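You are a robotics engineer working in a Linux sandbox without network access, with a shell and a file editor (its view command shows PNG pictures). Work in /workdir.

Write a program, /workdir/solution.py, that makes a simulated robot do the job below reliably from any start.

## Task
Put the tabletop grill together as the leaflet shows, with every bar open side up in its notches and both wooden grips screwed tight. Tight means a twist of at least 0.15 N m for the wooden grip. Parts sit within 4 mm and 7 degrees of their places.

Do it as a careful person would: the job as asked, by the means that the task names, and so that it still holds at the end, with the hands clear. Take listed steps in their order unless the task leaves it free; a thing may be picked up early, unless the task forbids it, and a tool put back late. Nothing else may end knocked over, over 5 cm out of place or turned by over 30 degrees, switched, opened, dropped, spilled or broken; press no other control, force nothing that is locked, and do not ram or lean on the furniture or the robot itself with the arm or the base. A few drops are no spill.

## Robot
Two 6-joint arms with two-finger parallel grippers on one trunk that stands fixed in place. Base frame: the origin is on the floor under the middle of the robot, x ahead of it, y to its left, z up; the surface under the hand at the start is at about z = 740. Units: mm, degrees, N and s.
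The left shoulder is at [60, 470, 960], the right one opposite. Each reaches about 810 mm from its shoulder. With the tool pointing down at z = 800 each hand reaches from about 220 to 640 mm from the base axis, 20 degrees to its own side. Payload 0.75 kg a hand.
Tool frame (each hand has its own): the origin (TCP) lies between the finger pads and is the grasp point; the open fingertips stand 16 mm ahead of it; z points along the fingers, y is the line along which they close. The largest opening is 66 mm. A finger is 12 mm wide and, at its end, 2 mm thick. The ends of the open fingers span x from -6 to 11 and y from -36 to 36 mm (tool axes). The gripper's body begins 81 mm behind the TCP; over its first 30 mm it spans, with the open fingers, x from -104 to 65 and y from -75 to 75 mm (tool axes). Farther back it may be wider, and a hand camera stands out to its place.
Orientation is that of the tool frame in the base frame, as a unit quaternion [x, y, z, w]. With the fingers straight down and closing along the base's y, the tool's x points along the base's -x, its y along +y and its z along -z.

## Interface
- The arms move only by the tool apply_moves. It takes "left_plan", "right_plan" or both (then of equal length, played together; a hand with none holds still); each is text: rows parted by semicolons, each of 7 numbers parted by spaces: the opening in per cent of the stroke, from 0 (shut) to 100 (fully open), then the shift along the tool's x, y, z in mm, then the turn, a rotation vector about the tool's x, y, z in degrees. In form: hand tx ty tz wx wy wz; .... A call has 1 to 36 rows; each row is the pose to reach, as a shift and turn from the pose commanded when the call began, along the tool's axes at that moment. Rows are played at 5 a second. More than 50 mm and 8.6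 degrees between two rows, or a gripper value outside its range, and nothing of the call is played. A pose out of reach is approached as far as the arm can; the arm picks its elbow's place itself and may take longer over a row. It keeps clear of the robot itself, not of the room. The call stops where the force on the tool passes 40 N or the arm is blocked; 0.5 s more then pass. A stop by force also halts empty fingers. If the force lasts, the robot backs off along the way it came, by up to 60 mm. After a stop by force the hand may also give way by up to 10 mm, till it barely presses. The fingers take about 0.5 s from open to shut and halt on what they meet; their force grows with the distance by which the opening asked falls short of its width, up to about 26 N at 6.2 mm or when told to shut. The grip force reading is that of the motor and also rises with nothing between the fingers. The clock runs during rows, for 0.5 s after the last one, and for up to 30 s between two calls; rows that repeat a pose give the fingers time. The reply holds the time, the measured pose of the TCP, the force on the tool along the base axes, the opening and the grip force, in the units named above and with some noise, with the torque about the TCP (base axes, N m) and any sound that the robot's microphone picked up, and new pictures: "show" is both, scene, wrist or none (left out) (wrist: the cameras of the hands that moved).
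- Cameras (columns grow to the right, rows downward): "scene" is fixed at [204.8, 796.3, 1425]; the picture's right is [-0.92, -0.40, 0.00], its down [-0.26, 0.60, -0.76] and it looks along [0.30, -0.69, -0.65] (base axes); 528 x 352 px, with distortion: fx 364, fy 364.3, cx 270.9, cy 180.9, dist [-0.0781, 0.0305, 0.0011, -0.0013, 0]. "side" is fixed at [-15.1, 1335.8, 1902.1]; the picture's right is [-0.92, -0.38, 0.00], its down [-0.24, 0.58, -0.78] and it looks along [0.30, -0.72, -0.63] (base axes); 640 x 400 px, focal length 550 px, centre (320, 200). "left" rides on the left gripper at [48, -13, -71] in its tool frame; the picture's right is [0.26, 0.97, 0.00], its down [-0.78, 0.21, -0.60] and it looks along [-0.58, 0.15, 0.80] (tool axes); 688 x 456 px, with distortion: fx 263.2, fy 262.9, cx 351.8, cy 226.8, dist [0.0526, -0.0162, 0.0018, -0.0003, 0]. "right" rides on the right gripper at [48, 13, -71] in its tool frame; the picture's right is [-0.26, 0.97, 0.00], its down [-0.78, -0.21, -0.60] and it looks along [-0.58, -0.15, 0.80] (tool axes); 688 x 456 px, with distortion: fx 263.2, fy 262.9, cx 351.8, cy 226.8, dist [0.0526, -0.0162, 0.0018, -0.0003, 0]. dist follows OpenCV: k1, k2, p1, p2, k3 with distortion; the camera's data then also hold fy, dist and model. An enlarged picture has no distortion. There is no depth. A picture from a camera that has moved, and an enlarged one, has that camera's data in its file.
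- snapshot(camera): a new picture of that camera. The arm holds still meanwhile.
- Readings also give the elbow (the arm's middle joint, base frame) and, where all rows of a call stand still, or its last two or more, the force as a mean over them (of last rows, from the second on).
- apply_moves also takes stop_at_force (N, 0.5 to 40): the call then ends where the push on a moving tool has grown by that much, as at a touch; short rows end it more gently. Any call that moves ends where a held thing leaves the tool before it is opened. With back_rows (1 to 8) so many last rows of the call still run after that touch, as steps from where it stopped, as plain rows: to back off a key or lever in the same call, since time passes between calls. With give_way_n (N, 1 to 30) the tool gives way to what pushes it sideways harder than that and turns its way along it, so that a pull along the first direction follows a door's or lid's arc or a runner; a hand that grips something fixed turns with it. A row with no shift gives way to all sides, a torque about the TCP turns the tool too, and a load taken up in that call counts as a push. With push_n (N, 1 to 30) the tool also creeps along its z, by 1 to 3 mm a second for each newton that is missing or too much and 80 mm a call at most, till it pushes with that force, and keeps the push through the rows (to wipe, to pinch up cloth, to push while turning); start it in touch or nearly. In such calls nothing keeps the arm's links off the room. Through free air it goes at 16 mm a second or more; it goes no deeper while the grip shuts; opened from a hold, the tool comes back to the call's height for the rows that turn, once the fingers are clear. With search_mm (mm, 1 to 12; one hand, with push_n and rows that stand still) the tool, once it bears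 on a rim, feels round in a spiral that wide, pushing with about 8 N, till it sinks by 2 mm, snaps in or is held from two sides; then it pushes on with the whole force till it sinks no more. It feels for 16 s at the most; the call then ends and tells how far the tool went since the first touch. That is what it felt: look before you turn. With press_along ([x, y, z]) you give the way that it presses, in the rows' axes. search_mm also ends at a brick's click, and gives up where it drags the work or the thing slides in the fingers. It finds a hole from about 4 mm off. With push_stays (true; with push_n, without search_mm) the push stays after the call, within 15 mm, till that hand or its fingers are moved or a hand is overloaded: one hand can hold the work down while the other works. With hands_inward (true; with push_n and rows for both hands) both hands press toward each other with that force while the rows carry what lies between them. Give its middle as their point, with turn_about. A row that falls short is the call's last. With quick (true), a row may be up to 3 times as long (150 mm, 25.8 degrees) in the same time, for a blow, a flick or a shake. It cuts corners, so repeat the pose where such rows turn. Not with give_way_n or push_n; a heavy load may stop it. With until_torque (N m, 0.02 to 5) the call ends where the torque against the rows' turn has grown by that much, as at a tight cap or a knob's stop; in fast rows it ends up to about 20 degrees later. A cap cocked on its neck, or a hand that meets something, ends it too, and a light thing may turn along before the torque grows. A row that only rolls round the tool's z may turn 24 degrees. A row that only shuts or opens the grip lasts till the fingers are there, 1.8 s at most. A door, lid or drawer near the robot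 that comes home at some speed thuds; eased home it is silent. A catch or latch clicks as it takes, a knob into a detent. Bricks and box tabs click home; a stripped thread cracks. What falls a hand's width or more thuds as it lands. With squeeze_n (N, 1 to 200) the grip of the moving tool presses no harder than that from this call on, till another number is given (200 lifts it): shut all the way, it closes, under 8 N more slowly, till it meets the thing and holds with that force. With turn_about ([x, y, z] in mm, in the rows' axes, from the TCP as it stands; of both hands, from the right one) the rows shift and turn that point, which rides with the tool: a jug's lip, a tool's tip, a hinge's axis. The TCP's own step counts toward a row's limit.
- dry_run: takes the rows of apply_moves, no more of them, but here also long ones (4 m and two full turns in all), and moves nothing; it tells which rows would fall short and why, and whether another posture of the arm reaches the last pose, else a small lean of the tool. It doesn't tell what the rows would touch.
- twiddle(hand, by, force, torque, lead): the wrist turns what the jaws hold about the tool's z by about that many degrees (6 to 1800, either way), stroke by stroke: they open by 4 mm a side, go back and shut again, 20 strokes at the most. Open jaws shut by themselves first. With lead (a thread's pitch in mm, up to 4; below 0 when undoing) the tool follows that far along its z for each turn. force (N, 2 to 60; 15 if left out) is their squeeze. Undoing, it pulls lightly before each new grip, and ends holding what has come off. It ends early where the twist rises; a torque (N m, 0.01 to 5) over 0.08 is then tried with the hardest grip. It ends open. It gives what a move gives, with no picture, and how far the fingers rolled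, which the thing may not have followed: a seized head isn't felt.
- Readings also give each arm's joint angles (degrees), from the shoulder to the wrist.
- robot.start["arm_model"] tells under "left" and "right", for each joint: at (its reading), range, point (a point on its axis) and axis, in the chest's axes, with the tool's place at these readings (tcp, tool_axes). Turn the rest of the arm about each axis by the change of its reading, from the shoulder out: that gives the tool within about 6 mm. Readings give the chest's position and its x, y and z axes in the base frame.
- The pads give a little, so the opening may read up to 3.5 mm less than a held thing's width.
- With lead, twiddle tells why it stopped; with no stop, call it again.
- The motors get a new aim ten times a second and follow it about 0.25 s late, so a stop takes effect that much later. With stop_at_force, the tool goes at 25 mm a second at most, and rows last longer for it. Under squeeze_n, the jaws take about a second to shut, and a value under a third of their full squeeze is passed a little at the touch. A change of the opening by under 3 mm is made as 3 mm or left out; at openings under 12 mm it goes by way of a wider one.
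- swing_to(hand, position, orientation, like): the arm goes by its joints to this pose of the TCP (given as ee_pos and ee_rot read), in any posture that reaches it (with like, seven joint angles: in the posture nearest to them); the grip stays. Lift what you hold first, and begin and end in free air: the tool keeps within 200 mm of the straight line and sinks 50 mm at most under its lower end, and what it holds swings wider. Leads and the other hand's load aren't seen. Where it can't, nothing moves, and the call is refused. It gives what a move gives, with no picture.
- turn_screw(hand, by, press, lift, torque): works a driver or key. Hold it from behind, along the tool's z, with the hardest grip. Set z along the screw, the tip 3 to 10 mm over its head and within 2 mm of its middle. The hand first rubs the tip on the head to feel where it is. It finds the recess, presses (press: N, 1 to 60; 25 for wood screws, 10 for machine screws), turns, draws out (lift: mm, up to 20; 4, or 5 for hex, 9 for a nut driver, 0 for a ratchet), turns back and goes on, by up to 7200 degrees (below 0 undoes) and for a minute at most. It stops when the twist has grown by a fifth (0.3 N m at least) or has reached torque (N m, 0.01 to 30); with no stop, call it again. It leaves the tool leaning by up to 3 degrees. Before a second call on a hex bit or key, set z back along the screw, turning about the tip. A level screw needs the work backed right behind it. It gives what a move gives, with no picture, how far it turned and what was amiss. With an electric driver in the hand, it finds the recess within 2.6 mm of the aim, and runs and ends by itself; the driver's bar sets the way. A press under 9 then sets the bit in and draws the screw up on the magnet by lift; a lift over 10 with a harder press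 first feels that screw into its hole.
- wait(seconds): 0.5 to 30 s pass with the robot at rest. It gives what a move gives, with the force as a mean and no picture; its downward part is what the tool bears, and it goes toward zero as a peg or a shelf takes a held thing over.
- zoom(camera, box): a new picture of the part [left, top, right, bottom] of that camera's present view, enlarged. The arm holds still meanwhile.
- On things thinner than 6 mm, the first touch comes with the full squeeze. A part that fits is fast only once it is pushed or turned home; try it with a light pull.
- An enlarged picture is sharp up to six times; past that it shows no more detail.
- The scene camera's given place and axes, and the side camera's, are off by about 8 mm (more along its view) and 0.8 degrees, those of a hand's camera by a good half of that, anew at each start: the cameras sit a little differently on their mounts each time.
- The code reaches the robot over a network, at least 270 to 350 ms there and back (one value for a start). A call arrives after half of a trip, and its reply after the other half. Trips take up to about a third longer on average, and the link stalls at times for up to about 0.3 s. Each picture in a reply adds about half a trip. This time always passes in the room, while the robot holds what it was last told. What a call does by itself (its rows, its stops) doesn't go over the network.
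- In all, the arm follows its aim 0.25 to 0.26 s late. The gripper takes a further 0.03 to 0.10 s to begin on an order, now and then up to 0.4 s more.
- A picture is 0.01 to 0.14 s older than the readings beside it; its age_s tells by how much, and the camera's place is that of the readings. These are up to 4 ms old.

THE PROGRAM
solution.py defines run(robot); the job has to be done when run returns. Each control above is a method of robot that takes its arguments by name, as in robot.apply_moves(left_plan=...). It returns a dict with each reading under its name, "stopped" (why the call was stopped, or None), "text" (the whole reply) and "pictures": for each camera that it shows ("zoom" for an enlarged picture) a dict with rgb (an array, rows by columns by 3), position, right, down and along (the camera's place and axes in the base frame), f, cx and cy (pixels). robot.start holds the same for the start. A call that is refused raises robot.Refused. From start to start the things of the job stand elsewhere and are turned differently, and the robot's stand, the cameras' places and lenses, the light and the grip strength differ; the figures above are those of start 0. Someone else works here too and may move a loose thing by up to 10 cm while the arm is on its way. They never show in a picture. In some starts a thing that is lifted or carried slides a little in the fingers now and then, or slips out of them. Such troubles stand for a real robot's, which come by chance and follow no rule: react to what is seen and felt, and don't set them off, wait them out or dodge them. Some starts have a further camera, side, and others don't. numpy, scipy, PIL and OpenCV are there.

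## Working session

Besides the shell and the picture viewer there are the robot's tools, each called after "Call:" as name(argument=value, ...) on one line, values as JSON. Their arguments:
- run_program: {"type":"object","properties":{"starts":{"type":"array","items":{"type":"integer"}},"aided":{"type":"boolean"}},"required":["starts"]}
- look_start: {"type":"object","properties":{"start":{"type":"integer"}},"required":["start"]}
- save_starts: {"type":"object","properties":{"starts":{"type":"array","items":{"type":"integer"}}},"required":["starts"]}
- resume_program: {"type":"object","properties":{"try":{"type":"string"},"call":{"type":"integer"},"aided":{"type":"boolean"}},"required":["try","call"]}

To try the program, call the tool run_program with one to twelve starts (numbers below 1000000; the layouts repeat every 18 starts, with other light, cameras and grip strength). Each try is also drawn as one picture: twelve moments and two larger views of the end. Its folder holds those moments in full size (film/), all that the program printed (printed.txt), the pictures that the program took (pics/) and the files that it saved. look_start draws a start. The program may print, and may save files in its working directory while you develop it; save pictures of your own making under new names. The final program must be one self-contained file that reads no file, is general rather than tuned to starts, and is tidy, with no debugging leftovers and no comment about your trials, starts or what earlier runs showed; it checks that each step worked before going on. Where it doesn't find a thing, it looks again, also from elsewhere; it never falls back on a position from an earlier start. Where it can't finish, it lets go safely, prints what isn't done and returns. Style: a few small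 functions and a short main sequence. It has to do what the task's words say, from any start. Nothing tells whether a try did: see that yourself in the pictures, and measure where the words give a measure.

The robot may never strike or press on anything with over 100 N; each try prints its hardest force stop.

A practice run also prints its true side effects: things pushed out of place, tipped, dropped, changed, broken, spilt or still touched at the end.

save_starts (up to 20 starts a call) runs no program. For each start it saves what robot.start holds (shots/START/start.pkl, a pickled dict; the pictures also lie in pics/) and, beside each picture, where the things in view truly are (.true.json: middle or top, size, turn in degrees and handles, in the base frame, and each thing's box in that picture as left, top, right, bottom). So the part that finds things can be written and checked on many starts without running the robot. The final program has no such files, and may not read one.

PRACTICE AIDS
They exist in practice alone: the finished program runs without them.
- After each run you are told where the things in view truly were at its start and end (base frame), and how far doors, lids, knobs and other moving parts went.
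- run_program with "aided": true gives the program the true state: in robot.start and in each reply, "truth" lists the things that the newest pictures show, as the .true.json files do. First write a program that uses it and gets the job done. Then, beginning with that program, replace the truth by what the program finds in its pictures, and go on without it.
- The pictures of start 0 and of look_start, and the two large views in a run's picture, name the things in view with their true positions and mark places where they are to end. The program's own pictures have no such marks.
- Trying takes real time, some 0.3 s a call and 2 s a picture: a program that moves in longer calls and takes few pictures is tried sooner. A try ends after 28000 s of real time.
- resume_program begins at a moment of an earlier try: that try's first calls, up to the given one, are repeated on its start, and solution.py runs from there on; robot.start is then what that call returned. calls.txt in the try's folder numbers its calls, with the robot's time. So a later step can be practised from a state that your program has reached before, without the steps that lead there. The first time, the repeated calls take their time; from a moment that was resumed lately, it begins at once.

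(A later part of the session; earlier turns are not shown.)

```bash
cd /workdir; cat src/h_look.py src/i_plan.py
```

```text
# ---------------------------------------------------------------- looking

def viewpoint(world, arm, points, distances, elevations, unlike=(), thing=None):
    """Joint angles from which a hand camera sees the points well, and from another side than the directions unlike."""
    count, centre, other = 4000, points.mean(0), world.other(arm)
    azimuth, spin = RANDOM.uniform(-180, 180, (2, count))
    distance, elevation, pitch = (RANDOM.uniform(*ends, count) for ends in (distances, elevations, (14, 28)))
    cameras = (shift(*centre) @ turn("z", azimuth) @ turn("y", 90 - elevation) @ shift(z=distance) @ turn("x", 180)
               @ turn("z", spin) @ turn("x", -pitch))
    q = arm.joints(cameras @ inv(arm.lens()))
    costs = abs(q - arm.q).max(1) / 300 + abs(q[:, 3]) / 200 + distance / 500
    for direction in unlike:
        costs += np.maximum(0, unit(cameras[:, :3, 3] - centre) @ direction) ** 3
    costs[(joint_room(q) < 3) | (arm_gap(arm, q, other, other.q) < 25)] = np.inf
    relief, best = obstacles(world), (np.inf, None)
    for k in np.argsort(costs)[:150]:
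        hand = carry(arm.tool(q[k]), bulk(arm))
        if costs[k] < best[0] and relief.room(hand, 10) > 25 and hand[:, 0].min() > 110:
            view = View(arm.sample, arm, q[k], arm.width)
            seen = unhidden(view.picture, carry(inv(camera_of(view)), points), world.screens(view, thing))
            best = min(best, (costs[k] + 3 * (1 - len(seen) / len(points)), k))
    return None if best[1] is None else q[best[1]]


def take_picture(world, arm, points=None):
    """A picture by a hand camera, enlarged round the points if some are given."""
    order(world, "wait", seconds=0.5)
    if points is None:
        data = world.robot.snapshot(camera=arm.name)["pictures"][arm.name]
    else:
        pixels = arm.sample.project(carry(inv(arm.tool() @ arm.lens()), points)).clip(0, arm.sample.size)
        size = arm.sample.size * np.clip(((np.ptp(pixels, axis=0) + 24) / arm.sample.size).max(), 0.2, 0.9)
        corner = ((pixels.min(0) + pixels.max(0) - size) / 2).clip(0, arm.sample.size - size)
        data = world.robot.zoom(camera=arm.name, box=np.r_[corner, corner + size].round().tolist())["pictures"]["zoom"]
    return View(Picture(data), arm, inverse(arm.side, shift(*-arm.bias) @ arm.given_tool(data)), arm.width)


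def sight(view, point):
    return unit(camera_of(view)[:3, 3] - point)


def patch(x, y, radius):
    return np.concatenate([circle(x, y, TABLE + 30, r, 8)[1:] for r in (radius / 2, radius)])


def look_over(world, arm, area, earlier, enlarge=True):
    """A view of an area (x, y, radius) of the table, from another side than the earlier views."""
    points = patch(*area)
    unlike = [sight(view, points.mean(0)) for view in earlier]
    q = viewpoint(world, arm, points, (1.2 * area[2] + 130, 1.6 * area[2] + 240), (45, 85), unlike)
    if q is None:
        return []
    travel(world, arm, q)
    return [take_picture(world, arm, points if enlarge else None)]


def free_seats(world, kind):
    """Places made for a kind of part, on the boards or in the grill."""
    boards = [(world.box, kind.seats), (world.rack, RACK_SEATS if kind is GRILL_BAR else ()),
              (world.board, HOLDER_SEATS if kind is NOTCHED_BEARER else PEG_SEATS if kind is WOODEN_GRIP else ())]
    seats = [board.pose @ seat for board, seats in boards if board.pose is not None for seat in seats]
    return [seat for seat in seats if not any(is_at(thing, seat, 10) for thing in world.known() if thing.kind is kind)]


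def is_at(thing, place, within):
    """Whether a thing sits within so many millimetres, and twice as many degrees, of a place."""
    if thing.pose is None or thing.holder:
        return False
    step = step_of(inv(place @ shift(*thing.shape.middle)) @ thing.pose @ thing.kind.spins @ shift(*thing.shape.middle))
    ends = step[:, :3] * np.maximum(0.5, np.array([0, 1, 1]) * thing.shape.high[0] * DEG) * (1, 1, len(thing.kind.spins) < 3)
    return bool(((norm(step[:, 3:], axis=1) < within) & (norm(ends, axis=1) < within) & (abs(step[:, 2]) < 20)).any())


def search(world, things, views, area):
    """Tries to find lost parts in the views, first in their seats and then anywhere in an area."""
    for anywhere in (False, True):
        failed = []
        for thing in things:
            if thing.pose is None and not any(kind is thing.kind for kind in failed):
                trials = (trials_in(world, views[-1:], thing.kind, area) if anywhere
                          else [(seat, SEATED, views[-1]) for seat in free_seats(world, thing.kind)])
                if not hunt(world, thing, trials, views):
                    failed.append(thing.kind)


def find(world, things):
    """Looks for lost things round where they were last, each place from two sides, and then all over the table."""
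    places = [(*place, 170) for place in dict.fromkeys(thing.last for thing in things if thing.pose is None)]
    everywhere = [(x, y, 170) for x in (340, 560) for y in range(-500, 501, 200)]
    everywhere.sort(key=lambda area: min((np.hypot(area[0] - x, area[1] - y) for x, y, _ in places), default=0))
    for area in places + everywhere:
        arm, views = world.arms[int(area[1] < 0)], []
        for _ in range(2):
            if all(thing.pose is not None for thing in things):
                return
            for view in look_over(world, arm, area, views):
                views.append(view)
                observe(world, view)
                search(world, things, views, (*area[:2], area[2] + 60))


def relocate(world, thing, guesses, views):
    """Finds a thing anew: at one of the guesses (pose, spread), in the views, or by looking round. What is on it goes along."""
    riders = [(part, inv(thing.pose) @ part.pose) for part in world.riders(thing)]
    for lost in [thing] + [part for part, _ in riders]:
        lost.lose()
    for view in views:
        observe(world, view)
    if not hunt(world, thing, [(*guess, views[-1]) for guess in guesses], views):
        search(world, [thing], views, (*thing.last, 150))
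        find(world, [thing])
    if thing.pose is None:
        raise Trouble(f"the {thing.kind.name} is not to be seen")
    for part, pose in riders:
        world.put(part, thing.pose @ pose, SEATED)


def find_boards(world, views):
    """The boards are told apart by what lies on them; as a row of bars also matches one place on, the bare outline decides."""
    for board, bare in zip(world.things, (FIREBOX, BOARD, RACK)):
        before = world.save()
        if board.pose is None and hunt(world, board, trials_in(world, views, board.kind, (480, 0, 560)), views):
            board.shape, rough = bare, board.pose
            if bare is RACK:
                world.restore(before)
                hunt(world, board, [(rough @ shift(y=y), LEVEL, view) for y in (-30, 0, 30) for view in views], views)
    return all(board.pose is not None for board in world.things[:3])


def survey(world):
    """Learns how the cameras sit and finds the firebox, the boards and the parts."""
    world.barriers = [block((150, 999), (-800, 800), (TABLE, 860)), block((620, 999), (-800, 800), (TABLE, 1010))]
    for arm in world.arms:
        swing(world, arm, HOME)
    views = []
    for attempt in range(3):
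        for arm in world.arms:
            own = [view for view in views if view.arm is arm]
            for y in (0, 380, 0, 330):
                own += look_over(world, arm, (480, -y * arm.side, 170), own[-2::-2], enlarge=False)
            views = [view for view in views if view.arm is not arm] + own
            if world.box.pose is None:
                world.learn_mount(arm, [view.picture for view in own])
        if find_boards(world, views):
            break
    if world.box.pose is None:
        raise Trouble("the firebox is not to be seen")
    world.barriers = leaflet_room(world.box)
    world.table = np.concatenate([carry(board.pose, board.shape.corners)[:, :2] for board in world.known()])
    parts = world.things[3:]
    for thing in parts:
        hunt(world, thing, [(seat, SEATED, views[0]) for seat in free_seats(world, thing.kind)[len(thing.kind.seats):]], views)
        board = world.rack if thing.kind is GRILL_BAR else world.board
        thing.last = thing.last if board.pose is None else tuple(board.pose[:2, 3])
    find(world, parts)


def leaflet_room(box):
    """Steps that enclose the leaflet, which leans back behind the firebox."""
    x, y = carry(box.pose, FIREBOX.corners)[:, 0].max() + 55, box.pose[1, 3]
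    return [block((x + 30 * k, 999), (y - 250, y + 250), (TABLE, TABLE + 52 * (k + 1))) for k in range(5)]


# ---------------------------------------------------------------- planning grasps

RELAY_COST = 9
Step = collections.namedtuple("Step", "cost arm grasp target")


def as_grasped(kind, pose):
    """The pose that grasps go by: a round part's spin is free, and the fingers roll a bar up from its side."""
    lean = np.degrees(np.arctan2(pose[2, 1], pose[2, 2]))
    if kind.spins is ALL_ROUND and pose[2, 2] < 0.95:
        return pose @ turn("z", np.degrees(np.arctan2(pose[2, 1], pose[2, 0])))
    if kind is GRILL_BAR and 46 < abs(lean) < 110:
        wall = shift(0, 7.35 * np.sign(lean), 13.5)
        return pose @ wall @ turn("x", 46 * np.sign(lean) - lean) @ inv(wall)
    return pose


def tool_costs(arm, tools, opening, relief):
    """How awkward each tool pose is; infinite where it is out of reach or the hand has no room."""
    costs = np.full(tools.shape[:-2], np.inf)
    able = tools[..., 2, 2] < -0.6
    room = np.minimum(joint_room(arm.joints(tools[able])), joint_room(arm.joints(shift(z=30) @ tools[able])) + 3)
    costs[able] = np.where(room > 0, 8 / (abs(room) + 2) + 6 * (1 + tools[able][:, 2, 2]) + 6 * tools[able][:, 2, 1] ** 2, np.inf)
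    places = np.argwhere(costs < np.inf)
    for some in np.array_split(places, 1 + len(places) // 500):
        hands = carry(tools[tuple(some.T)], hand_points(opening))
        costs[tuple(some.T)] += np.where(relief.room(hands, 1) < 1.5, np.inf, (relief.room(hands, 3) < 1.5) * 2.0 + (relief.room(hands, 8) < 3))
    return costs


def best_tools(arm, kind, poses, grasp, relief):
    """For each pose of a part, the least awkward tool pose for a grasp, and its cost."""
    tools = poses[:, None] @ kind.spins @ grasp.tool
    costs = tool_costs(arm, tools, grasp.opening, relief)
    costs += abs(arm.joints(tools)[..., 5]) / 300
    return tools[np.arange(len(poses)), costs.argmin(1)], costs.min(1)


def level_places(world, kind, relief):
    """Places with a flat and free floor for a part, most of them midway between the arms."""
    count, outline = 4000, ConvexHull(world.table).equations
    x, y, yaw = RANDOM.uniform(230, 650, count), RANDOM.normal(0, 220, count), RANDOM.uniform(0, 360, count)
    stances = kind.stances[RANDOM.integers(2, size=count) * (kind.spins is ALL_ROUND) * (RANDOM.random(count) < 0.4)]
    poses = lowered(relief, kind.shape, shift(x, y) @ turn("z", yaw) @ stances)
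    points = carry(poses, kind.shape.skin[::1 + len(kind.shape.skin) // 60])
    points[..., 2] = points[..., 2].min(1, keepdims=True)
    free = lies_flat(relief, kind.shape, poses) & (relief.room(points, 10) > -1) & (points[:, 0, 2] < TABLE + 55)
    on_table = (points[..., :2] @ outline[:, :2].T + outline[:, 2]).max((1, 2)) < -10
    return list(poses[free & (on_table | world.box.bears(poses))][:220])


def relay_places(world, kind, relief):
    """Where a part can be set down to be taken anew."""
    if kind is GRILL_BAR or kind is NOTCHED_BEARER:
        return np.reshape(free_seats(world, kind), (-1, 4, 4))
    x, yaw = grid(np.arange(-60, 61, 30), (70, 90, 110))
    bridges = list(world.box.pose @ shift(x, 17.5, 95) @ turn("z", yaw)) if kind is GREASE_GUTTER else []
    return np.reshape(level_places(world, kind, relief) + bridges, (-1, 4, 4))


def route(world, thing, goal, ahead=False):
    """The first step of the cheapest way to bring a part to its goal, with up to three relays.
    A part that is made ready ahead of its turn has to wait beside the firebox."""
    kind, relief = thing.kind, obstacles(world, thing)
    ways = [(arm, grasp) for arm in world.arms for grasp in kind.grasps]
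    if thing.holder:
        ways.append((thing.holder, thing.grasp._replace(tool=inv(thing.pose))))

    def costs_at(poses):
        return np.array([best_tools(arm, kind, poses, grasp, relief)[1] for arm, grasp in ways])

    own = np.array([grasp.cost for _, grasp in ways])
    last_leg = costs_at(goal[None])[:, 0]
    if kind is WOODEN_GRIP:
        last_leg += [0 if grasp.tool[2, 2] < -0.99 else np.inf for _, grasp in ways]
    if thing.holder:
        begin = np.r_[np.full(len(ways) - 1, np.inf), 0]
    else:
        begin = costs_at(as_grasped(kind, thing.pose)[None])[:, 0] + own
    direct = last_leg + (np.inf if ahead and (thing.holder or world.box.bears(thing.pose)) else 0)
    onward, targets = direct, np.array([goal] * len(ways))
    places = relay_places(world, kind, relief) if (begin + direct).min() > RELAY_COST + 3 else []
    if len(places):
        at_places = costs_at(places)
        rest = (at_places + (own + last_leg)[:, None]).min(0) + np.where(ahead & world.box.bears(places), np.inf, 0)
        for _ in range(3):
            by_relay = at_places + rest + RELAY_COST
            rest = np.minimum(rest, (at_places + (own + by_relay.min(1))[:, None]).min(0))
        onward = np.minimum(direct, by_relay.min(1))
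        targets[onward < direct] = places[by_relay.argmin(1)][onward < direct]
    best = (begin + onward).argmin()
    return Step((begin + onward)[best], *ways[best], targets[best])
```

```bash
cd /workdir; cat src/j_skills.py src/k_drag.py src/l_job.py src/z_main.py
```

```text
# ---------------------------------------------------------------- picking and placing

HOVER = shift(z=-75)
FINGERTIPS = block((-25, 25), (-15, 15), [16])
SPIRAL = np.concatenate([circle(0, 0, 0, radius, count)[1:, :2] for radius, count in ((0, 1), (1.5, 6), (3, 9))])


def recheck(world, thing, view):
    """Makes sure of a thing in a view. Where it has moved much, it is found again and the plan is void."""
    before = thing.pose
    if thing not in observe(world, view):
        relocate(world, thing, [(before, ANYHOW if thing.kind.grasps else LEVEL)], [view])
        if not is_at(thing, before, 6):
            raise Trouble(f"the {thing.kind.name} has moved")


def grasp_depth(thing, tool):
    """How far the fingertips reach down past the thing's top."""
    own = carry(inv(tool) @ thing.pose, thing.shape.skin)
    return 16 - own[norm(own[:, :2], axis=1) < 25, 2].min()


def close_on(world, thing, arm, grasp):
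    """Looks at a thing from just above, goes down round it and shuts the fingers; returns the tool's goal."""
    def aim():
        tools, costs = best_tools(arm, thing.kind, as_grasped(thing.kind, thing.pose)[None], grasp, obstacles(world, thing))
        if costs[0] == np.inf:
            raise Trouble("no room for the grasp")
        return tools[0]

    arm.opening = OPEN
    world.loosen(thing, (0.3, 0.3, 1, 1.5, 1.5, 0.3) if thing.kind.grasps else SLACK)
    for _ in range(4):
        travel(world, arm, arm.joints(aim() @ HOVER))
        recheck(world, thing, take_picture(world, arm))
        tool = aim()
        gap = step_of(inv(arm.tool()) @ tool @ HOVER)
        if norm(gap[:3]) < 8 and norm(gap[3:]) < 15:
            break
    arm.opening, depth = grasp.opening, grasp_depth(thing, tool) + 4
    follow(world, arm, line(arm, arm.tool(), tool @ shift(z=-depth), 12))
    settle(world, arm, tool @ shift(z=-depth), FINGERTIPS, 1.2)
    for left in (0.6 * depth, 0.25 * depth, 0):
        nudge(world, arm, tool @ shift(z=-left), FINGERTIPS)
    settle(world, arm, tool, FINGERTIPS, 1.2)
    shut(world, arm, thing, grasp)
    return tool


def shut(world, arm, thing, grasp):
    set_opening(world, arm, 0, squeeze_n=15 if thing.kind is GREASE_CUP else 200)
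    if not -4 < arm.width - grasp.width < 2.5 or arm.width < 0.3 * grasp.width:
        missed = arm.width
        let_go(world, arm, grasp.opening)
        world.loosen(thing, ANYHOW if thing.kind.grasps else LEVEL)
        raise Trouble(f"the fingers shut to {missed} mm on the {thing.kind.name}")


def pick(world, thing, arm, grasp):
    tool = close_on(world, thing, arm, grasp)
    centred = frame(step_of(inv(arm.tool()) @ tool) * (0, 1, 0, 1, 0, 1)) @ inv(grasp.tool)
    thing.holder, thing.grasp, thing.tight, arm.held = arm, grasp, False, thing
    world.put(thing, centred, (0.7, 1, 0.7, 1, 0.4, 1))


def release(world, arm, opening):
    thing, arm.held = arm.held, None
    if thing:
        pose, thing.holder = thing.where(), None
        world.put(thing, pose, (2, 2, 1.5, 2, 2, 2))
    set_opening(world, arm, opening)


def let_go(world, arm, opening):
    """Opens the fingers and draws them back."""
    release(world, arm, opening)
    start = arm.tool()
    follow(world, arm, line(arm, start, start @ shift(z=-30), 6))
    arm.opening = OPEN
    follow(world, arm, line(arm, arm.tool(), start @ HOVER, 15))


def outline(thing):
    """Points on a part and round it."""
    points = carry(thing.where(), thing.shape.skin[::1 + len(thing.shape.skin) // 40])
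    return points, np.concatenate([points + d for d in block((-30, 30), (-30, 30), [-15])])


def watch(world, thing):
    """Measures how a part sits in the fingers, by the hand's own camera and by the other's."""
    arm, other = thing.holder, world.other(thing.holder)
    world.loosen(thing, (0.3, 4, 0.3, 3, 0.1, 3))
    observe(world, take_picture(world, arm))
    points, around = outline(thing)
    unlike = [unit(thing.where()[:3, 0] * sign) for sign in (1, -1)] if thing.kind.spins is BOTH_WAYS else []
    for _ in range(2):
        q = viewpoint(world, other, points, (220, 480), (25, 60), unlike, thing)
        if q is None:
            break
        travel(world, other, q)
        view = take_picture(world, other, around)
        if thing in observe(world, view):
            return
        unlike.append(sight(view, points.mean(0)))


def insert(world, thing, place, slack):
    """Lowers a held part until it bears; where it is then over slack too high, feels round for the way in."""
    arm, tool, offsets, excess = thing.holder, place @ inv(thing.pose), list(SPIRAL), 0
    span = max(25, 0.7 * thing.shape.high[0])
    marks = carry(thing.pose, block((-span, span), (-25, 25), [0]))

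    def height():
        return (thing.where() - place)[2, 3]

    settle(world, arm, shift(z=height()) @ tool, marks, 0.8)
    while height() > -8:
        before, down = height(), 4.5 * (excess < 6)
        if not down and (before < slack or len(offsets) == 1):
            break
        offsets = offsets[not down:]
        nudge(world, arm, shift(*offsets[0], before - down) @ tool, marks)
        excess = max(0, excess + down - (before - height()))
    return height() < slack


def lower(world, thing, target, slack):
    """Carries a held part to a target, checks on it there and lets it down. True if it went all the way."""
    arm, kind, relief = thing.holder, thing.kind, obstacles(world)
    tools, _ = best_tools(arm, kind, target[None], thing.grasp._replace(tool=inv(thing.pose)), relief)
    place = inv(world.box.pose) @ tools[0] @ thing.pose
    travel(world, arm, arm.joints(shift(z=8 - relief.room(carry(target, kind.shape.skin), 5)) @ tools[0]))
    watch(world, thing)
    return insert(world, thing, world.box.pose @ place, slack)


def leave(world, thing, arm, target):
    """Lets go of a part and sees where it has come to rest."""
    let_go(world, arm, thing.grasp.opening)
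    views = [take_picture(world, arm), take_picture(world, world.other(arm), outline(thing)[1])]
    relocate(world, thing, [(target, SEATED), (thing.pose, ANYHOW)], views)


def roll(world, arm, angle, rate, **options):
    """Turns the last joint alone; clockwise seen from above is positive."""
    end = np.r_[arm.aim[:5], angle * arm.side]
    return command(world, arm, np.linspace(arm.aim, end, int(abs(end - arm.aim)[5] / rate) + 2)[1:], **options)


def resists(world, arm):
    """Whether what the fingers hold stays so tight under further turning that they slip on it."""
    torques = []
    for _ in range(4):
        roll(world, arm, arm.aim[5] * arm.side + 4, 5)
        torques.append(arm.torque[2])
    return np.mean(torques[1:]) > 0.18


def screw_tight(world, thing, arm, seat):
    """Turns a grip that stands on its stud, stroke by stroke, until it is tight."""
    for _ in range(10):
        thing.tight = bool(roll(world, arm, 148, 15, until_torque=0.12)) and resists(world, arm)
        if thing.tight:
            return
        release(world, arm, 34)
        roll(world, arm, -160, 22)
        upright = seat @ shift(z=55) @ turn("y", 180)
        settle(world, arm, upright @ turn("z", heading(inv(upright) @ arm.tool())), FINGERTIPS, 1.8)
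        shut(world, arm, thing, thing.grasp)


# ---------------------------------------------------------------- drawing the firebox within reach

WALL_SPOTS = np.concatenate([shift(block((-75, 0, 75), (-70.5, 70.5), [0])[:, 0], block((-75, 0, 75), (-53, 88), [0])[:, 1], 83),
                             shift(*block((-120.5, 120.5), (-12.5, 47.5), [83]).T) @ turn("z", 90)])
FOOTPRINT = np.concatenate([block(np.linspace(-190, 190, 21), (-102.5, 102.5), [0]), block((-190, 190), np.arange(-82, 83, 20.5), [0])])
GYRATION = 130


def remoteness(points):
    """The distances of points from the left and the right shoulder, seen from above."""
    return np.array([norm((points - shoulder(side))[..., :2], axis=-1) for side in (-1, 1)])


def stretches(world, kind, poses):
    """How far the arm on the parts' side, and the other one, must stretch to each seat; a hand may lean along a long part."""
    slide = 0 if kind.spins is ALL_ROUND else 105
    distances = remoteness(carry(poses[..., None, :, :] @ kind.seats, block((-slide, slide), [0], [0]))).min(-1)
    return distances[::-1] if np.median([thing.last[1] for thing in world.things if thing.kind is kind]) < 0 else distances


def shortfall(world, poses, reach=570):
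    """How far the seats lie out of reach at each pose of the firebox. Bearers and bars change hands in a seat only."""
    total = 0
    for kind in LEAFLET_ORDER:
        excess = np.maximum(0, stretches(world, kind, poses) - reach)
        total += excess.min(0).max(-1) * (2 if kind is WOODEN_GRIP else 0.5)
        if kind is NOTCHED_BEARER or kind is GRILL_BAR:
            total += excess.max(0).min(-1)
    return total


def drag_map(world):
    """A function that tells of poses of the firebox how crowded it is there, and how far out of reach."""
    start = world.box.pose
    taken = obstacles(world, world.box, *world.riders(world.box)).maps[0] > TABLE
    taken[:, :int(max(172, world.table[:, 0].min() - 110))] = True
    gaps = ndimage.distance_transform_edt(~taken) - ndimage.distance_transform_edt(taken)
    low, step = np.array([-100, start[0, 3] - 250, start[1, 3] - 200]), np.array([4, 10, 10])
    spots = shift(*grid(low[1] + 10 * np.arange(32), low[2] + 10 * np.arange(41)), TABLE).reshape(32, 41, 4, 4)
    maps = np.zeros((2, 51, 32, 41))
    for k in range(51):
        poses = spots @ turn("z", heading(start) + low[0] + 4 * k)
        cells = Relief.cells(carry(poses, FOOTPRINT))
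        maps[:, k] = (np.maximum(0, 22 - gaps[cells[..., 1], cells[..., 0]].min(-1)) / 5) ** 2, shortfall(world, poses, 555)

    def look_up(poses):
        places = np.column_stack([heading(poses @ inv(start)), poses[:, :2, 3]])
        return [ndimage.map_coordinates(m, ((places - low) / step).T, order=1, cval=1e4) for m in maps]

    return look_up


def trailed(poses, points, pulls):
    """The poses of the firebox after a point of it is drawn by a short pull; it trails like a cart."""
    levers = points - poses[:, :3, 3]
    angles = np.cross(levers, pulls)[:, 2] / (GYRATION ** 2 + (levers[:, :2] ** 2).sum(1)) / DEG
    return shift(*(points + pulls).T) @ turn("z", angles) @ shift(*-points.T) @ poses


def plan_drag(world):
    """A beam search over runs of straight pulls at the walls; returns the first pull's spot and end pose."""
    look_up, pulls = drag_map(world), circle(0, 0, 0, 12, 16)[1:]
    poses, costs, firsts = world.box.pose[None], np.zeros(1), None
    best = (3 * look_up(poses)[1][0], None, None)
    for _ in range(5):
        run, spot, pull = grid(np.arange(len(poses)), np.arange(len(WALL_SPOTS)), np.arange(len(pulls)))
        pose, cost, ends = poses[run], costs[run] + 25, []
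        points = (pose @ WALL_SPOTS[spot])[:, :3, 3]
        for k in range(7):
            pose = trailed(pose, points + k * pulls[pull], pulls[pull])
            crowding, lacking = look_up(pose)
            cost = cost + 2 + crowding + np.maximum(0, remoteness(points + k * pulls[pull]).min(0) - 575) ** 2 / 50
            ends.append((pose, cost, cost + 3 * lacking + 2 * crowding, run, spot))
        pose, cost, total, run, spot = (np.concatenate(column) for column in zip(*ends[1:]))
        order = np.argsort(total)[:8000]
        cells = np.column_stack([heading(pose[order]) / 6, pose[order, :2, 3] / 22]).round()
        keep = order[np.sort(np.unique(cells, axis=0, return_index=True)[1])[:120]]
        poses, costs = pose[keep], cost[keep]
        firsts = [firsts[run[k]] if firsts else (WALL_SPOTS[spot[k]], pose[k]) for k in keep]
        best = min(best, (total[keep[0]], *firsts[0]), key=lambda plan: plan[0])
    return best[1:]


def drag(world, spot, target):
    """Pinches the firebox's wall at a spot and draws it toward a pose."""
    box, relief = world.box, obstacles(world, world.box)
    grasps = [grasp._replace(tool=spot @ spin @ grasp.tool) for grasp in pinches([0], [0], 0, 18, 3) for spin in BOTH_WAYS]
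    arm, grasp = min(itertools.product(world.arms, grasps), key=lambda way: way[1].cost + best_tools(
        way[0], BOX, np.array([box.pose, target]), way[1], relief)[1].clip(0, (np.inf, 30)).sum())
    close_on(world, box, arm, grasp)
    try:
        follow(world, arm, line(arm, arm.tool(), target @ grasp.tool, 6))
        settle(world, arm, target @ grasp.tool, FINGERTIPS, 5)
    finally:
        tip = shift(*(arm.tool() @ shift(4, 0, 16))[:2, 3])
        guesses = [tip @ turn("z", angle) @ shift(*-(target @ spot)[:2, 3]) @ target for angle in (0, -5, 5, -10, 10)]
        let_go(world, arm, grasp.opening)
        relocate(world, box, [(guess, LEVEL) for guess in guesses], look_over(world, arm, (*target[:2, 3], 170), [], enlarge=False))


def draw_near(world):
    """Slides the firebox over the table until the hands can reach all its seats."""
    for _ in range(10):
        spot, target = plan_drag(world) if shortfall(world, world.box.pose) else (None, None)
        if spot is None:
            return
        with attempt(world):
            drag(world, spot, target)


# ---------------------------------------------------------------- the job

@contextlib.contextmanager
def attempt(world):
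    """After a step that fails, empty hands are drawn back, so that another try can begin."""
    try:
        yield
    except Trouble as trouble:
        print("Trying again:", trouble)
        for arm in world.arms:
            if not arm.held and arm.opening < OPEN:
                with contextlib.suppress(Trouble):
                    let_go(world, arm, min(OPEN, max(arm.opening, arm.width + 8)))
        if world.box.pose is None:
            raise


def occupant(world, kind, seat, within=2.8):
    return next((thing for thing in world.known() if thing.kind is kind and is_at(thing, world.box.pose @ seat, within)), None)


def is_done(world, kind, seat):
    thing = occupant(world, kind, seat, 3.5 if kind is WOODEN_GRIP else 2.8)
    return bool(thing) and (thing.tight or kind is not WOODEN_GRIP)


def next_step(world, kind, seat, spoken_for, ahead=False):
    """The part to move next for a seat, and how. One in a hand or astray in the grill goes first."""
    things = [thing for thing in world.things if thing.kind is kind and thing not in spoken_for and not thing.tight]
    find(world, things)
    held, seated = [thing for thing in things if thing.holder], [occupant(world, kind, other) for other in kind.seats]
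    options = []
    for thing in held or [thing for thing in things if thing.pose is not None]:
        step = route(world, thing, world.box.pose @ seat, ahead)
        options.append((step.cost + (5 if thing in seated else -20 * (thing in world.riders(world.box))), thing, step))
    cost, thing, step = min(options, key=lambda option: option[0], default=(np.inf, None, None))
    if cost == np.inf:
        raise Trouble(f"no {kind.name} can be brought to its place")
    return thing, step


def move_part(world, thing, step, seat, ahead=False):
    """Takes a part one step on its way, to a relay or to the seat."""
    if not thing.holder:
        pick(world, thing, step.arm, step.grasp)
        step = route(world, thing, world.box.pose @ seat, ahead)
    target = inv(world.box.pose) @ step.target
    on_stud = thing.kind is WOODEN_GRIP and np.allclose(target, seat)
    if lower(world, thing, step.target, 9 if on_stud else 6 if thing.kind.spins is ALL_ROUND and not np.allclose(target, seat) else 2) and on_stud:
        screw_tight(world, thing, step.arm, world.box.pose @ seat)
    leave(world, thing, step.arm, world.box.pose @ target)


def make_ready(world, kind):
    """Passes parts to the hand that is to fit them, while the empty firebox can still serve for that."""
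    ready = []
    for _ in range(6 * len(kind.seats)):
        with attempt(world):
            if len(ready) < len(kind.seats):
                seat = kind.seats[len(ready)]
                thing, step = next_step(world, kind, seat, ready, ahead=True)
                if np.allclose(step.target, world.box.pose @ seat):
                    ready.append(thing)
                else:
                    move_part(world, thing, step, seat, ahead=True)


def install(world, kind):
    """Fills a kind's seats, the farthest first, until each part is seen to sit in its place."""
    seats = kind.seats[np.argsort(-stretches(world, kind, world.box.pose)[0])]
    for _ in range(3 * len(seats) + 5):
        filled = list(itertools.takewhile(lambda seat: is_done(world, kind, seat), seats))
        if len(filled) == len(seats):
            return
        with attempt(world):
            seat = seats[len(filled)]
            move_part(world, *next_step(world, kind, seat, [occupant(world, kind, other) for other in filled]), seat)
    raise Trouble(f"a {kind.name} could not be fitted")


def run(robot):
    arms = [Arm(name, robot.start) for name in ("left", "right")]
    kinds = [BOX, PARTS_BOARD, BAR_RACK] + [kind for kind in LEAFLET_ORDER for _ in kind.seats]
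    world = World(robot, arms, [Thing(kind) for kind in kinds])
    try:
        survey(world)
        draw_near(world)
        for kind in (WOODEN_GRIP, GREASE_CUP):
            make_ready(world, kind)
        for kind in LEAFLET_ORDER:
            install(world, kind)
    except Trouble as trouble:
        print("Stopped:", trouble)
    for arm in arms:
        travel(world, arm, HOME)
```

```bash
cd /workdir; cat dev/hooks.py; cat dev/lg.sh dev/sub.py dev/mk.sh; nproc; free -g
```

```text
# ======== development hooks
import pickle, time, traceback, os
np.set_printoptions(precision=2, suppress=True, linewidth=200)
LOG = open("log.txt", "w"); MOVES = []; DRAGS = []; STATE = {"n": 0, "t": 0, "pic": 0, "world": None, "cpu": time.process_time()}
def log(*a):
    print(f"[{STATE['n']:4d} {STATE['t']:5.0f}]", *a, file=LOG, flush=True)
def nm(t): return t.kind.name.split()[-1] + str(STATE["world"].things.index(t))
def rel(t):
    w = STATE["world"]
    if t.pose is None: return "lost"
    P = t.where(); c = carry(P, t.shape.middle[None])[0]
    s = f"c={c.round(1)} yaw={heading(P):.1f} tilt={np.degrees(np.arccos(min(1, P[2, 2]))):.1f}"
    if len(t.kind.seats) and w.box.pose is not None:
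        st = step_of(inv(w.box.pose @ t.kind.seats[:, None] @ t.kind.spins).reshape(-1, 4, 4) @ P); k = (norm(st[:, 3:], axis=1) + norm(st[:, :3], axis=1) * .1).argmin()
        if norm(st[k, 3:]) < 60: s += f" seat{k // len(t.kind.spins)} {st[k]}"
    return s
class Spy:
    def __init__(self, robot): self.robot = robot; self.start = robot.start; self.Refused = robot.Refused
    def __getattr__(self, name):
        f = getattr(self.robot, name)
        def call(**k):
            r = f(**k); STATE["n"] += 1; STATE["t"] = r.get("time", STATE["t"]); STATE["last"] = r
            if r.get("stopped"): log("STOPPED", name, r["stopped"])
            extra = [l for l in r["text"].splitlines() if l.strip() and not l.startswith(("time", "left_", "right_", "chest", "left joints", "right joints"))]
            if extra and name not in ("snapshot", "zoom"): log("  text", name, extra)
            if "truth" in r and r["truth"]: STATE["truth"] = r["truth"]
            return r
        return call
def wrap(name, before=None, after=None):
    f = globals()[name]
    def g(*a, **k):
        c = before(*a, **k) if before else None
        r = f(*a, **k)
        if after: after(r, c, *a, **k)
        return r
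    globals()[name] = g
def draw(world, view, tag):
    pic = view.picture; im = np.ascontiguousarray((255 * (pic.rgb / 255.) ** (1 / 1.4)).astype(np.uint8))
    for t in world.known():
        M = world.relative(view, t)[0]
        for u in pic.project(carry(M, t.shape.points[visible(pic, t.shape, M, world.screens(view, t))])):
            cv2.circle(im, tuple(int(v) for v in np.round(u * 16)), 10, (0, 255, 255) if t.kind.grasps else (0, 255, 0), -1, cv2.LINE_AA, 4)
    cv2.putText(im, f"{view_id(view)} {view.arm.name} {tag}", (4, im.shape[0] - 8), 0, .6, (255, 255, 0), 2)
    cv2.imwrite(f"v{view_id(view):04d}.jpg", im[..., ::-1], [cv2.IMWRITE_JPEG_QUALITY, 88])
def view_id(view): return view.picture.__dict__.setdefault("n", STATE["n"])
wrap("take_picture", after=lambda r, c, *a, **k: view_id(r))
_fit = World.fit; FITS = {}
def fit_(self, view, thing, spread):
    f = _fit(self, view, thing, spread)
    if f: FITS[thing] = (f, step_of(inv(self.relative(view, thing)[0] @ shift(*thing.shape.middle)) @ f.pose @ shift(*thing.shape.middle)))
    return f
World.fit = fit_
def observed(r, c, world, view, *a):
    log("  see", view_id(view), view.arm.name, f"f{view.picture.focal[0]:.0f}", " ".join(f"{nm(t)}{'' if t in r else '!'}:{f.count}/{f.quality:.2f}/{norm(g[3:]):.1f}" for t, (f, g) in FITS.items() if f.count > 25))
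    for t in world.known():
        if t.holder: log("    held", nm(t), step_of(t.pose @ t.grasp.tool), rel(t), "sd", np.sqrt(world.doubt[t.slot, t.slot].diagonal()))
    draw(world, view, "")
wrap("observe", lambda *a: FITS.clear(), observed)
wrap("hunt", after=lambda r, c, w, t, trials, views: (len(trials) and log("  hunt", nm(t), len(trials), rel(t)), r and t.kind.grasps and draw(w, views[-1], "hunt")))
def nudged(r, c, w, arm, tool, marks):
    e = carry(arm.tool(), marks) - carry(tool, marks); d = arm.tool()[:3, 3] - c
    log("    nudge", arm.name, "moved", d, "err", e.mean(0), f"max {norm(e[:, :2], axis=1).max():.1f} elbow {arm.q[2]:.0f} F", STATE["last"][arm.name + "_ft_force"])
wrap("nudge", lambda w, arm, *a: arm.tool()[:3, 3], nudged)
wrap("insert", lambda w, t, *a: log("insert", nm(t), rel(t)), lambda r, c, w, t, place, *a: log("inserted", r, nm(t), step_of(inv(place) @ t.where())))
def followed(r, c, w, arm, path, **k):
    MOVES.append((arm.name, c[0], np.array(path), arm.sense.copy(), arm.aim.copy(), arm.q.copy(), bool(arm.held), k.get("onward", False)))
    if k.get("onward"): return
    e = step_of(inv(arm.tool(path[-1])) @ arm.tool()); log("    move", arm.name, len(path), "err", arm.tool(path[-1])[:3, :3] @ e[3:], f"{norm(e[:3]):.2f}", "dq", arm.q - path[-1], "F", STATE["last"][arm.name + "_ft_force"], "w", arm.width)
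wrap("follow", lambda w, arm, path, **k: (arm.q.copy(), arm.sense.copy(), arm.aim.copy()), followed)
wrap("route", after=lambda r, c, w, t, goal, *a: log("route", nm(t), f"{r.cost:.1f}", r.arm.name, step_of(turn("y", 180) @ r.grasp.tool @ shift(4, 0, 16)).round(0), "goal" if np.allclose(r.target, goal) else ("relay", r.target[:3, 3].round(), r.target[2, 2].round(1))))
wrap("pick", lambda w, t, *a: log("pick", nm(t), rel(t)), lambda r, c, w, t, arm, *a: log("picked w", arm.width, step_of(t.pose @ t.grasp.tool)))
wrap("lower", lambda w, t, *a: log("lower", nm(t)))
wrap("leave", after=lambda r, c, w, t, *a: log("PUT", nm(t), rel(t)))
wrap("relocate", after=lambda r, c, w, t, *a: log("relocated", nm(t), rel(t)))
wrap("find", lambda w, ts: [log("FIND", nm(t), t.last) for t in ts if t.pose is None])
wrap("drag", lambda w, spot, target: (log("DRAG", spot[:2, 3], w.box.pose[:2, 3], heading(w.box.pose).round(1), "to", target[:2, 3], heading(target).round(1)), w.box.pose)[1],
     lambda r, c, w, spot, target: (DRAGS.append((spot, c, target, w.box.pose)), log("DRAGGED", w.box.pose[:2, 3], heading(w.box.pose).round(1), "short", shortfall(w, w.box.pose))))
def rolled(r, c, w, arm, angle, *a, **k):
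    seat = min(w.box.pose @ WOODEN_GRIP.seats, key=lambda s: norm((s - arm.tool())[:3, 3])); T = inv(seat) @ arm.tool()
    log("  roll", arm.name, f"{c:.0f}->{arm.q[5] * arm.side:.0f} tcp", T[:3, 3], "w", arm.width, "T", arm.torque[2], "F", STATE["last"][arm.name + "_ft_force"])
wrap("roll", lambda w, arm, *a, **k: arm.q[5] * arm.side, rolled)
wrap("screw_tight", after=lambda r, c, w, t, *a: log("SCREWED", t.tight))
wrap("let_go", lambda w, arm, *a: arm.held and log("let_go", rel(arm.held)))
wrap("survey", lambda w: STATE.update(world=w), lambda r, c, w: ([log("FOUND", nm(t), rel(t)) for t in w.things], [log(a.name, a.errors) for a in w.arms]))
_trouble = Trouble.__init__
def trouble_(self, *a): _trouble(self, *a); log("TROUBLE", *a)
Trouble.__init__ = trouble_
_run = run
def run(robot):
    try: _run(Spy(robot))
    except Exception: log(traceback.format_exc()); raise
    finally:
        pickle.dump(MOVES, open("moves.pkl", "wb")); pickle.dump(DRAGS, open("drags.pkl", "wb")); w = STATE["world"]
        for t in w.things: log("END", nm(t), rel(t))
        for a in w.arms: log(a.name, "trim", *a.trim)
        log("cpu", time.process_time() - STATE["cpu"])
#!/bin/bash
# lg.sh run_start from to [width]: log lines of calls from..to
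awk -v a=$2 -v b=$3 '{n=substr($0,2,4)+0} n>=a && n<=b' /workdir/runs/$1/log.txt | cut -c1-${4:-170}
def sub(p, *pairs):
    p='/workdir/'+(p if '/' in p else 'src/'+p); s=open(p).read()
    for a,b in pairs:
        assert s.count(a)==1,(p,a,s.count(a)); s=s.replace(a,b)
    open(p,'w').write(s)
def redef(p, name, text):
    """replaces the top-level function name by text"""
    import re
    p='/workdir/src/'+p; s=open(p).read()
    m=re.search(r'^def '+name+r'\(.*?(?=^\S|\Z)',s,re.S|re.M); assert m,name
    open(p,'w').write(s[:m.start()]+(text.strip('\n')+'\n\n\n' if text else '')+s[m.end():])
#!/bin/bash
# mk.sh [extra files]: solution.py = sources + extras
cd /workdir; cat src/[a-z]_*.py "$@" > solution.py; python3 -c "
import ast;ast.parse(open('/workdir/solution.py').read())"; python3 -m pyflakes solution.py 2>/dev/null | head; wc -l solution.py
2
               total        used        free      shared  buff/cache   available
Mem:               3           0           3           0           0           3
Swap:              0           0           0
```

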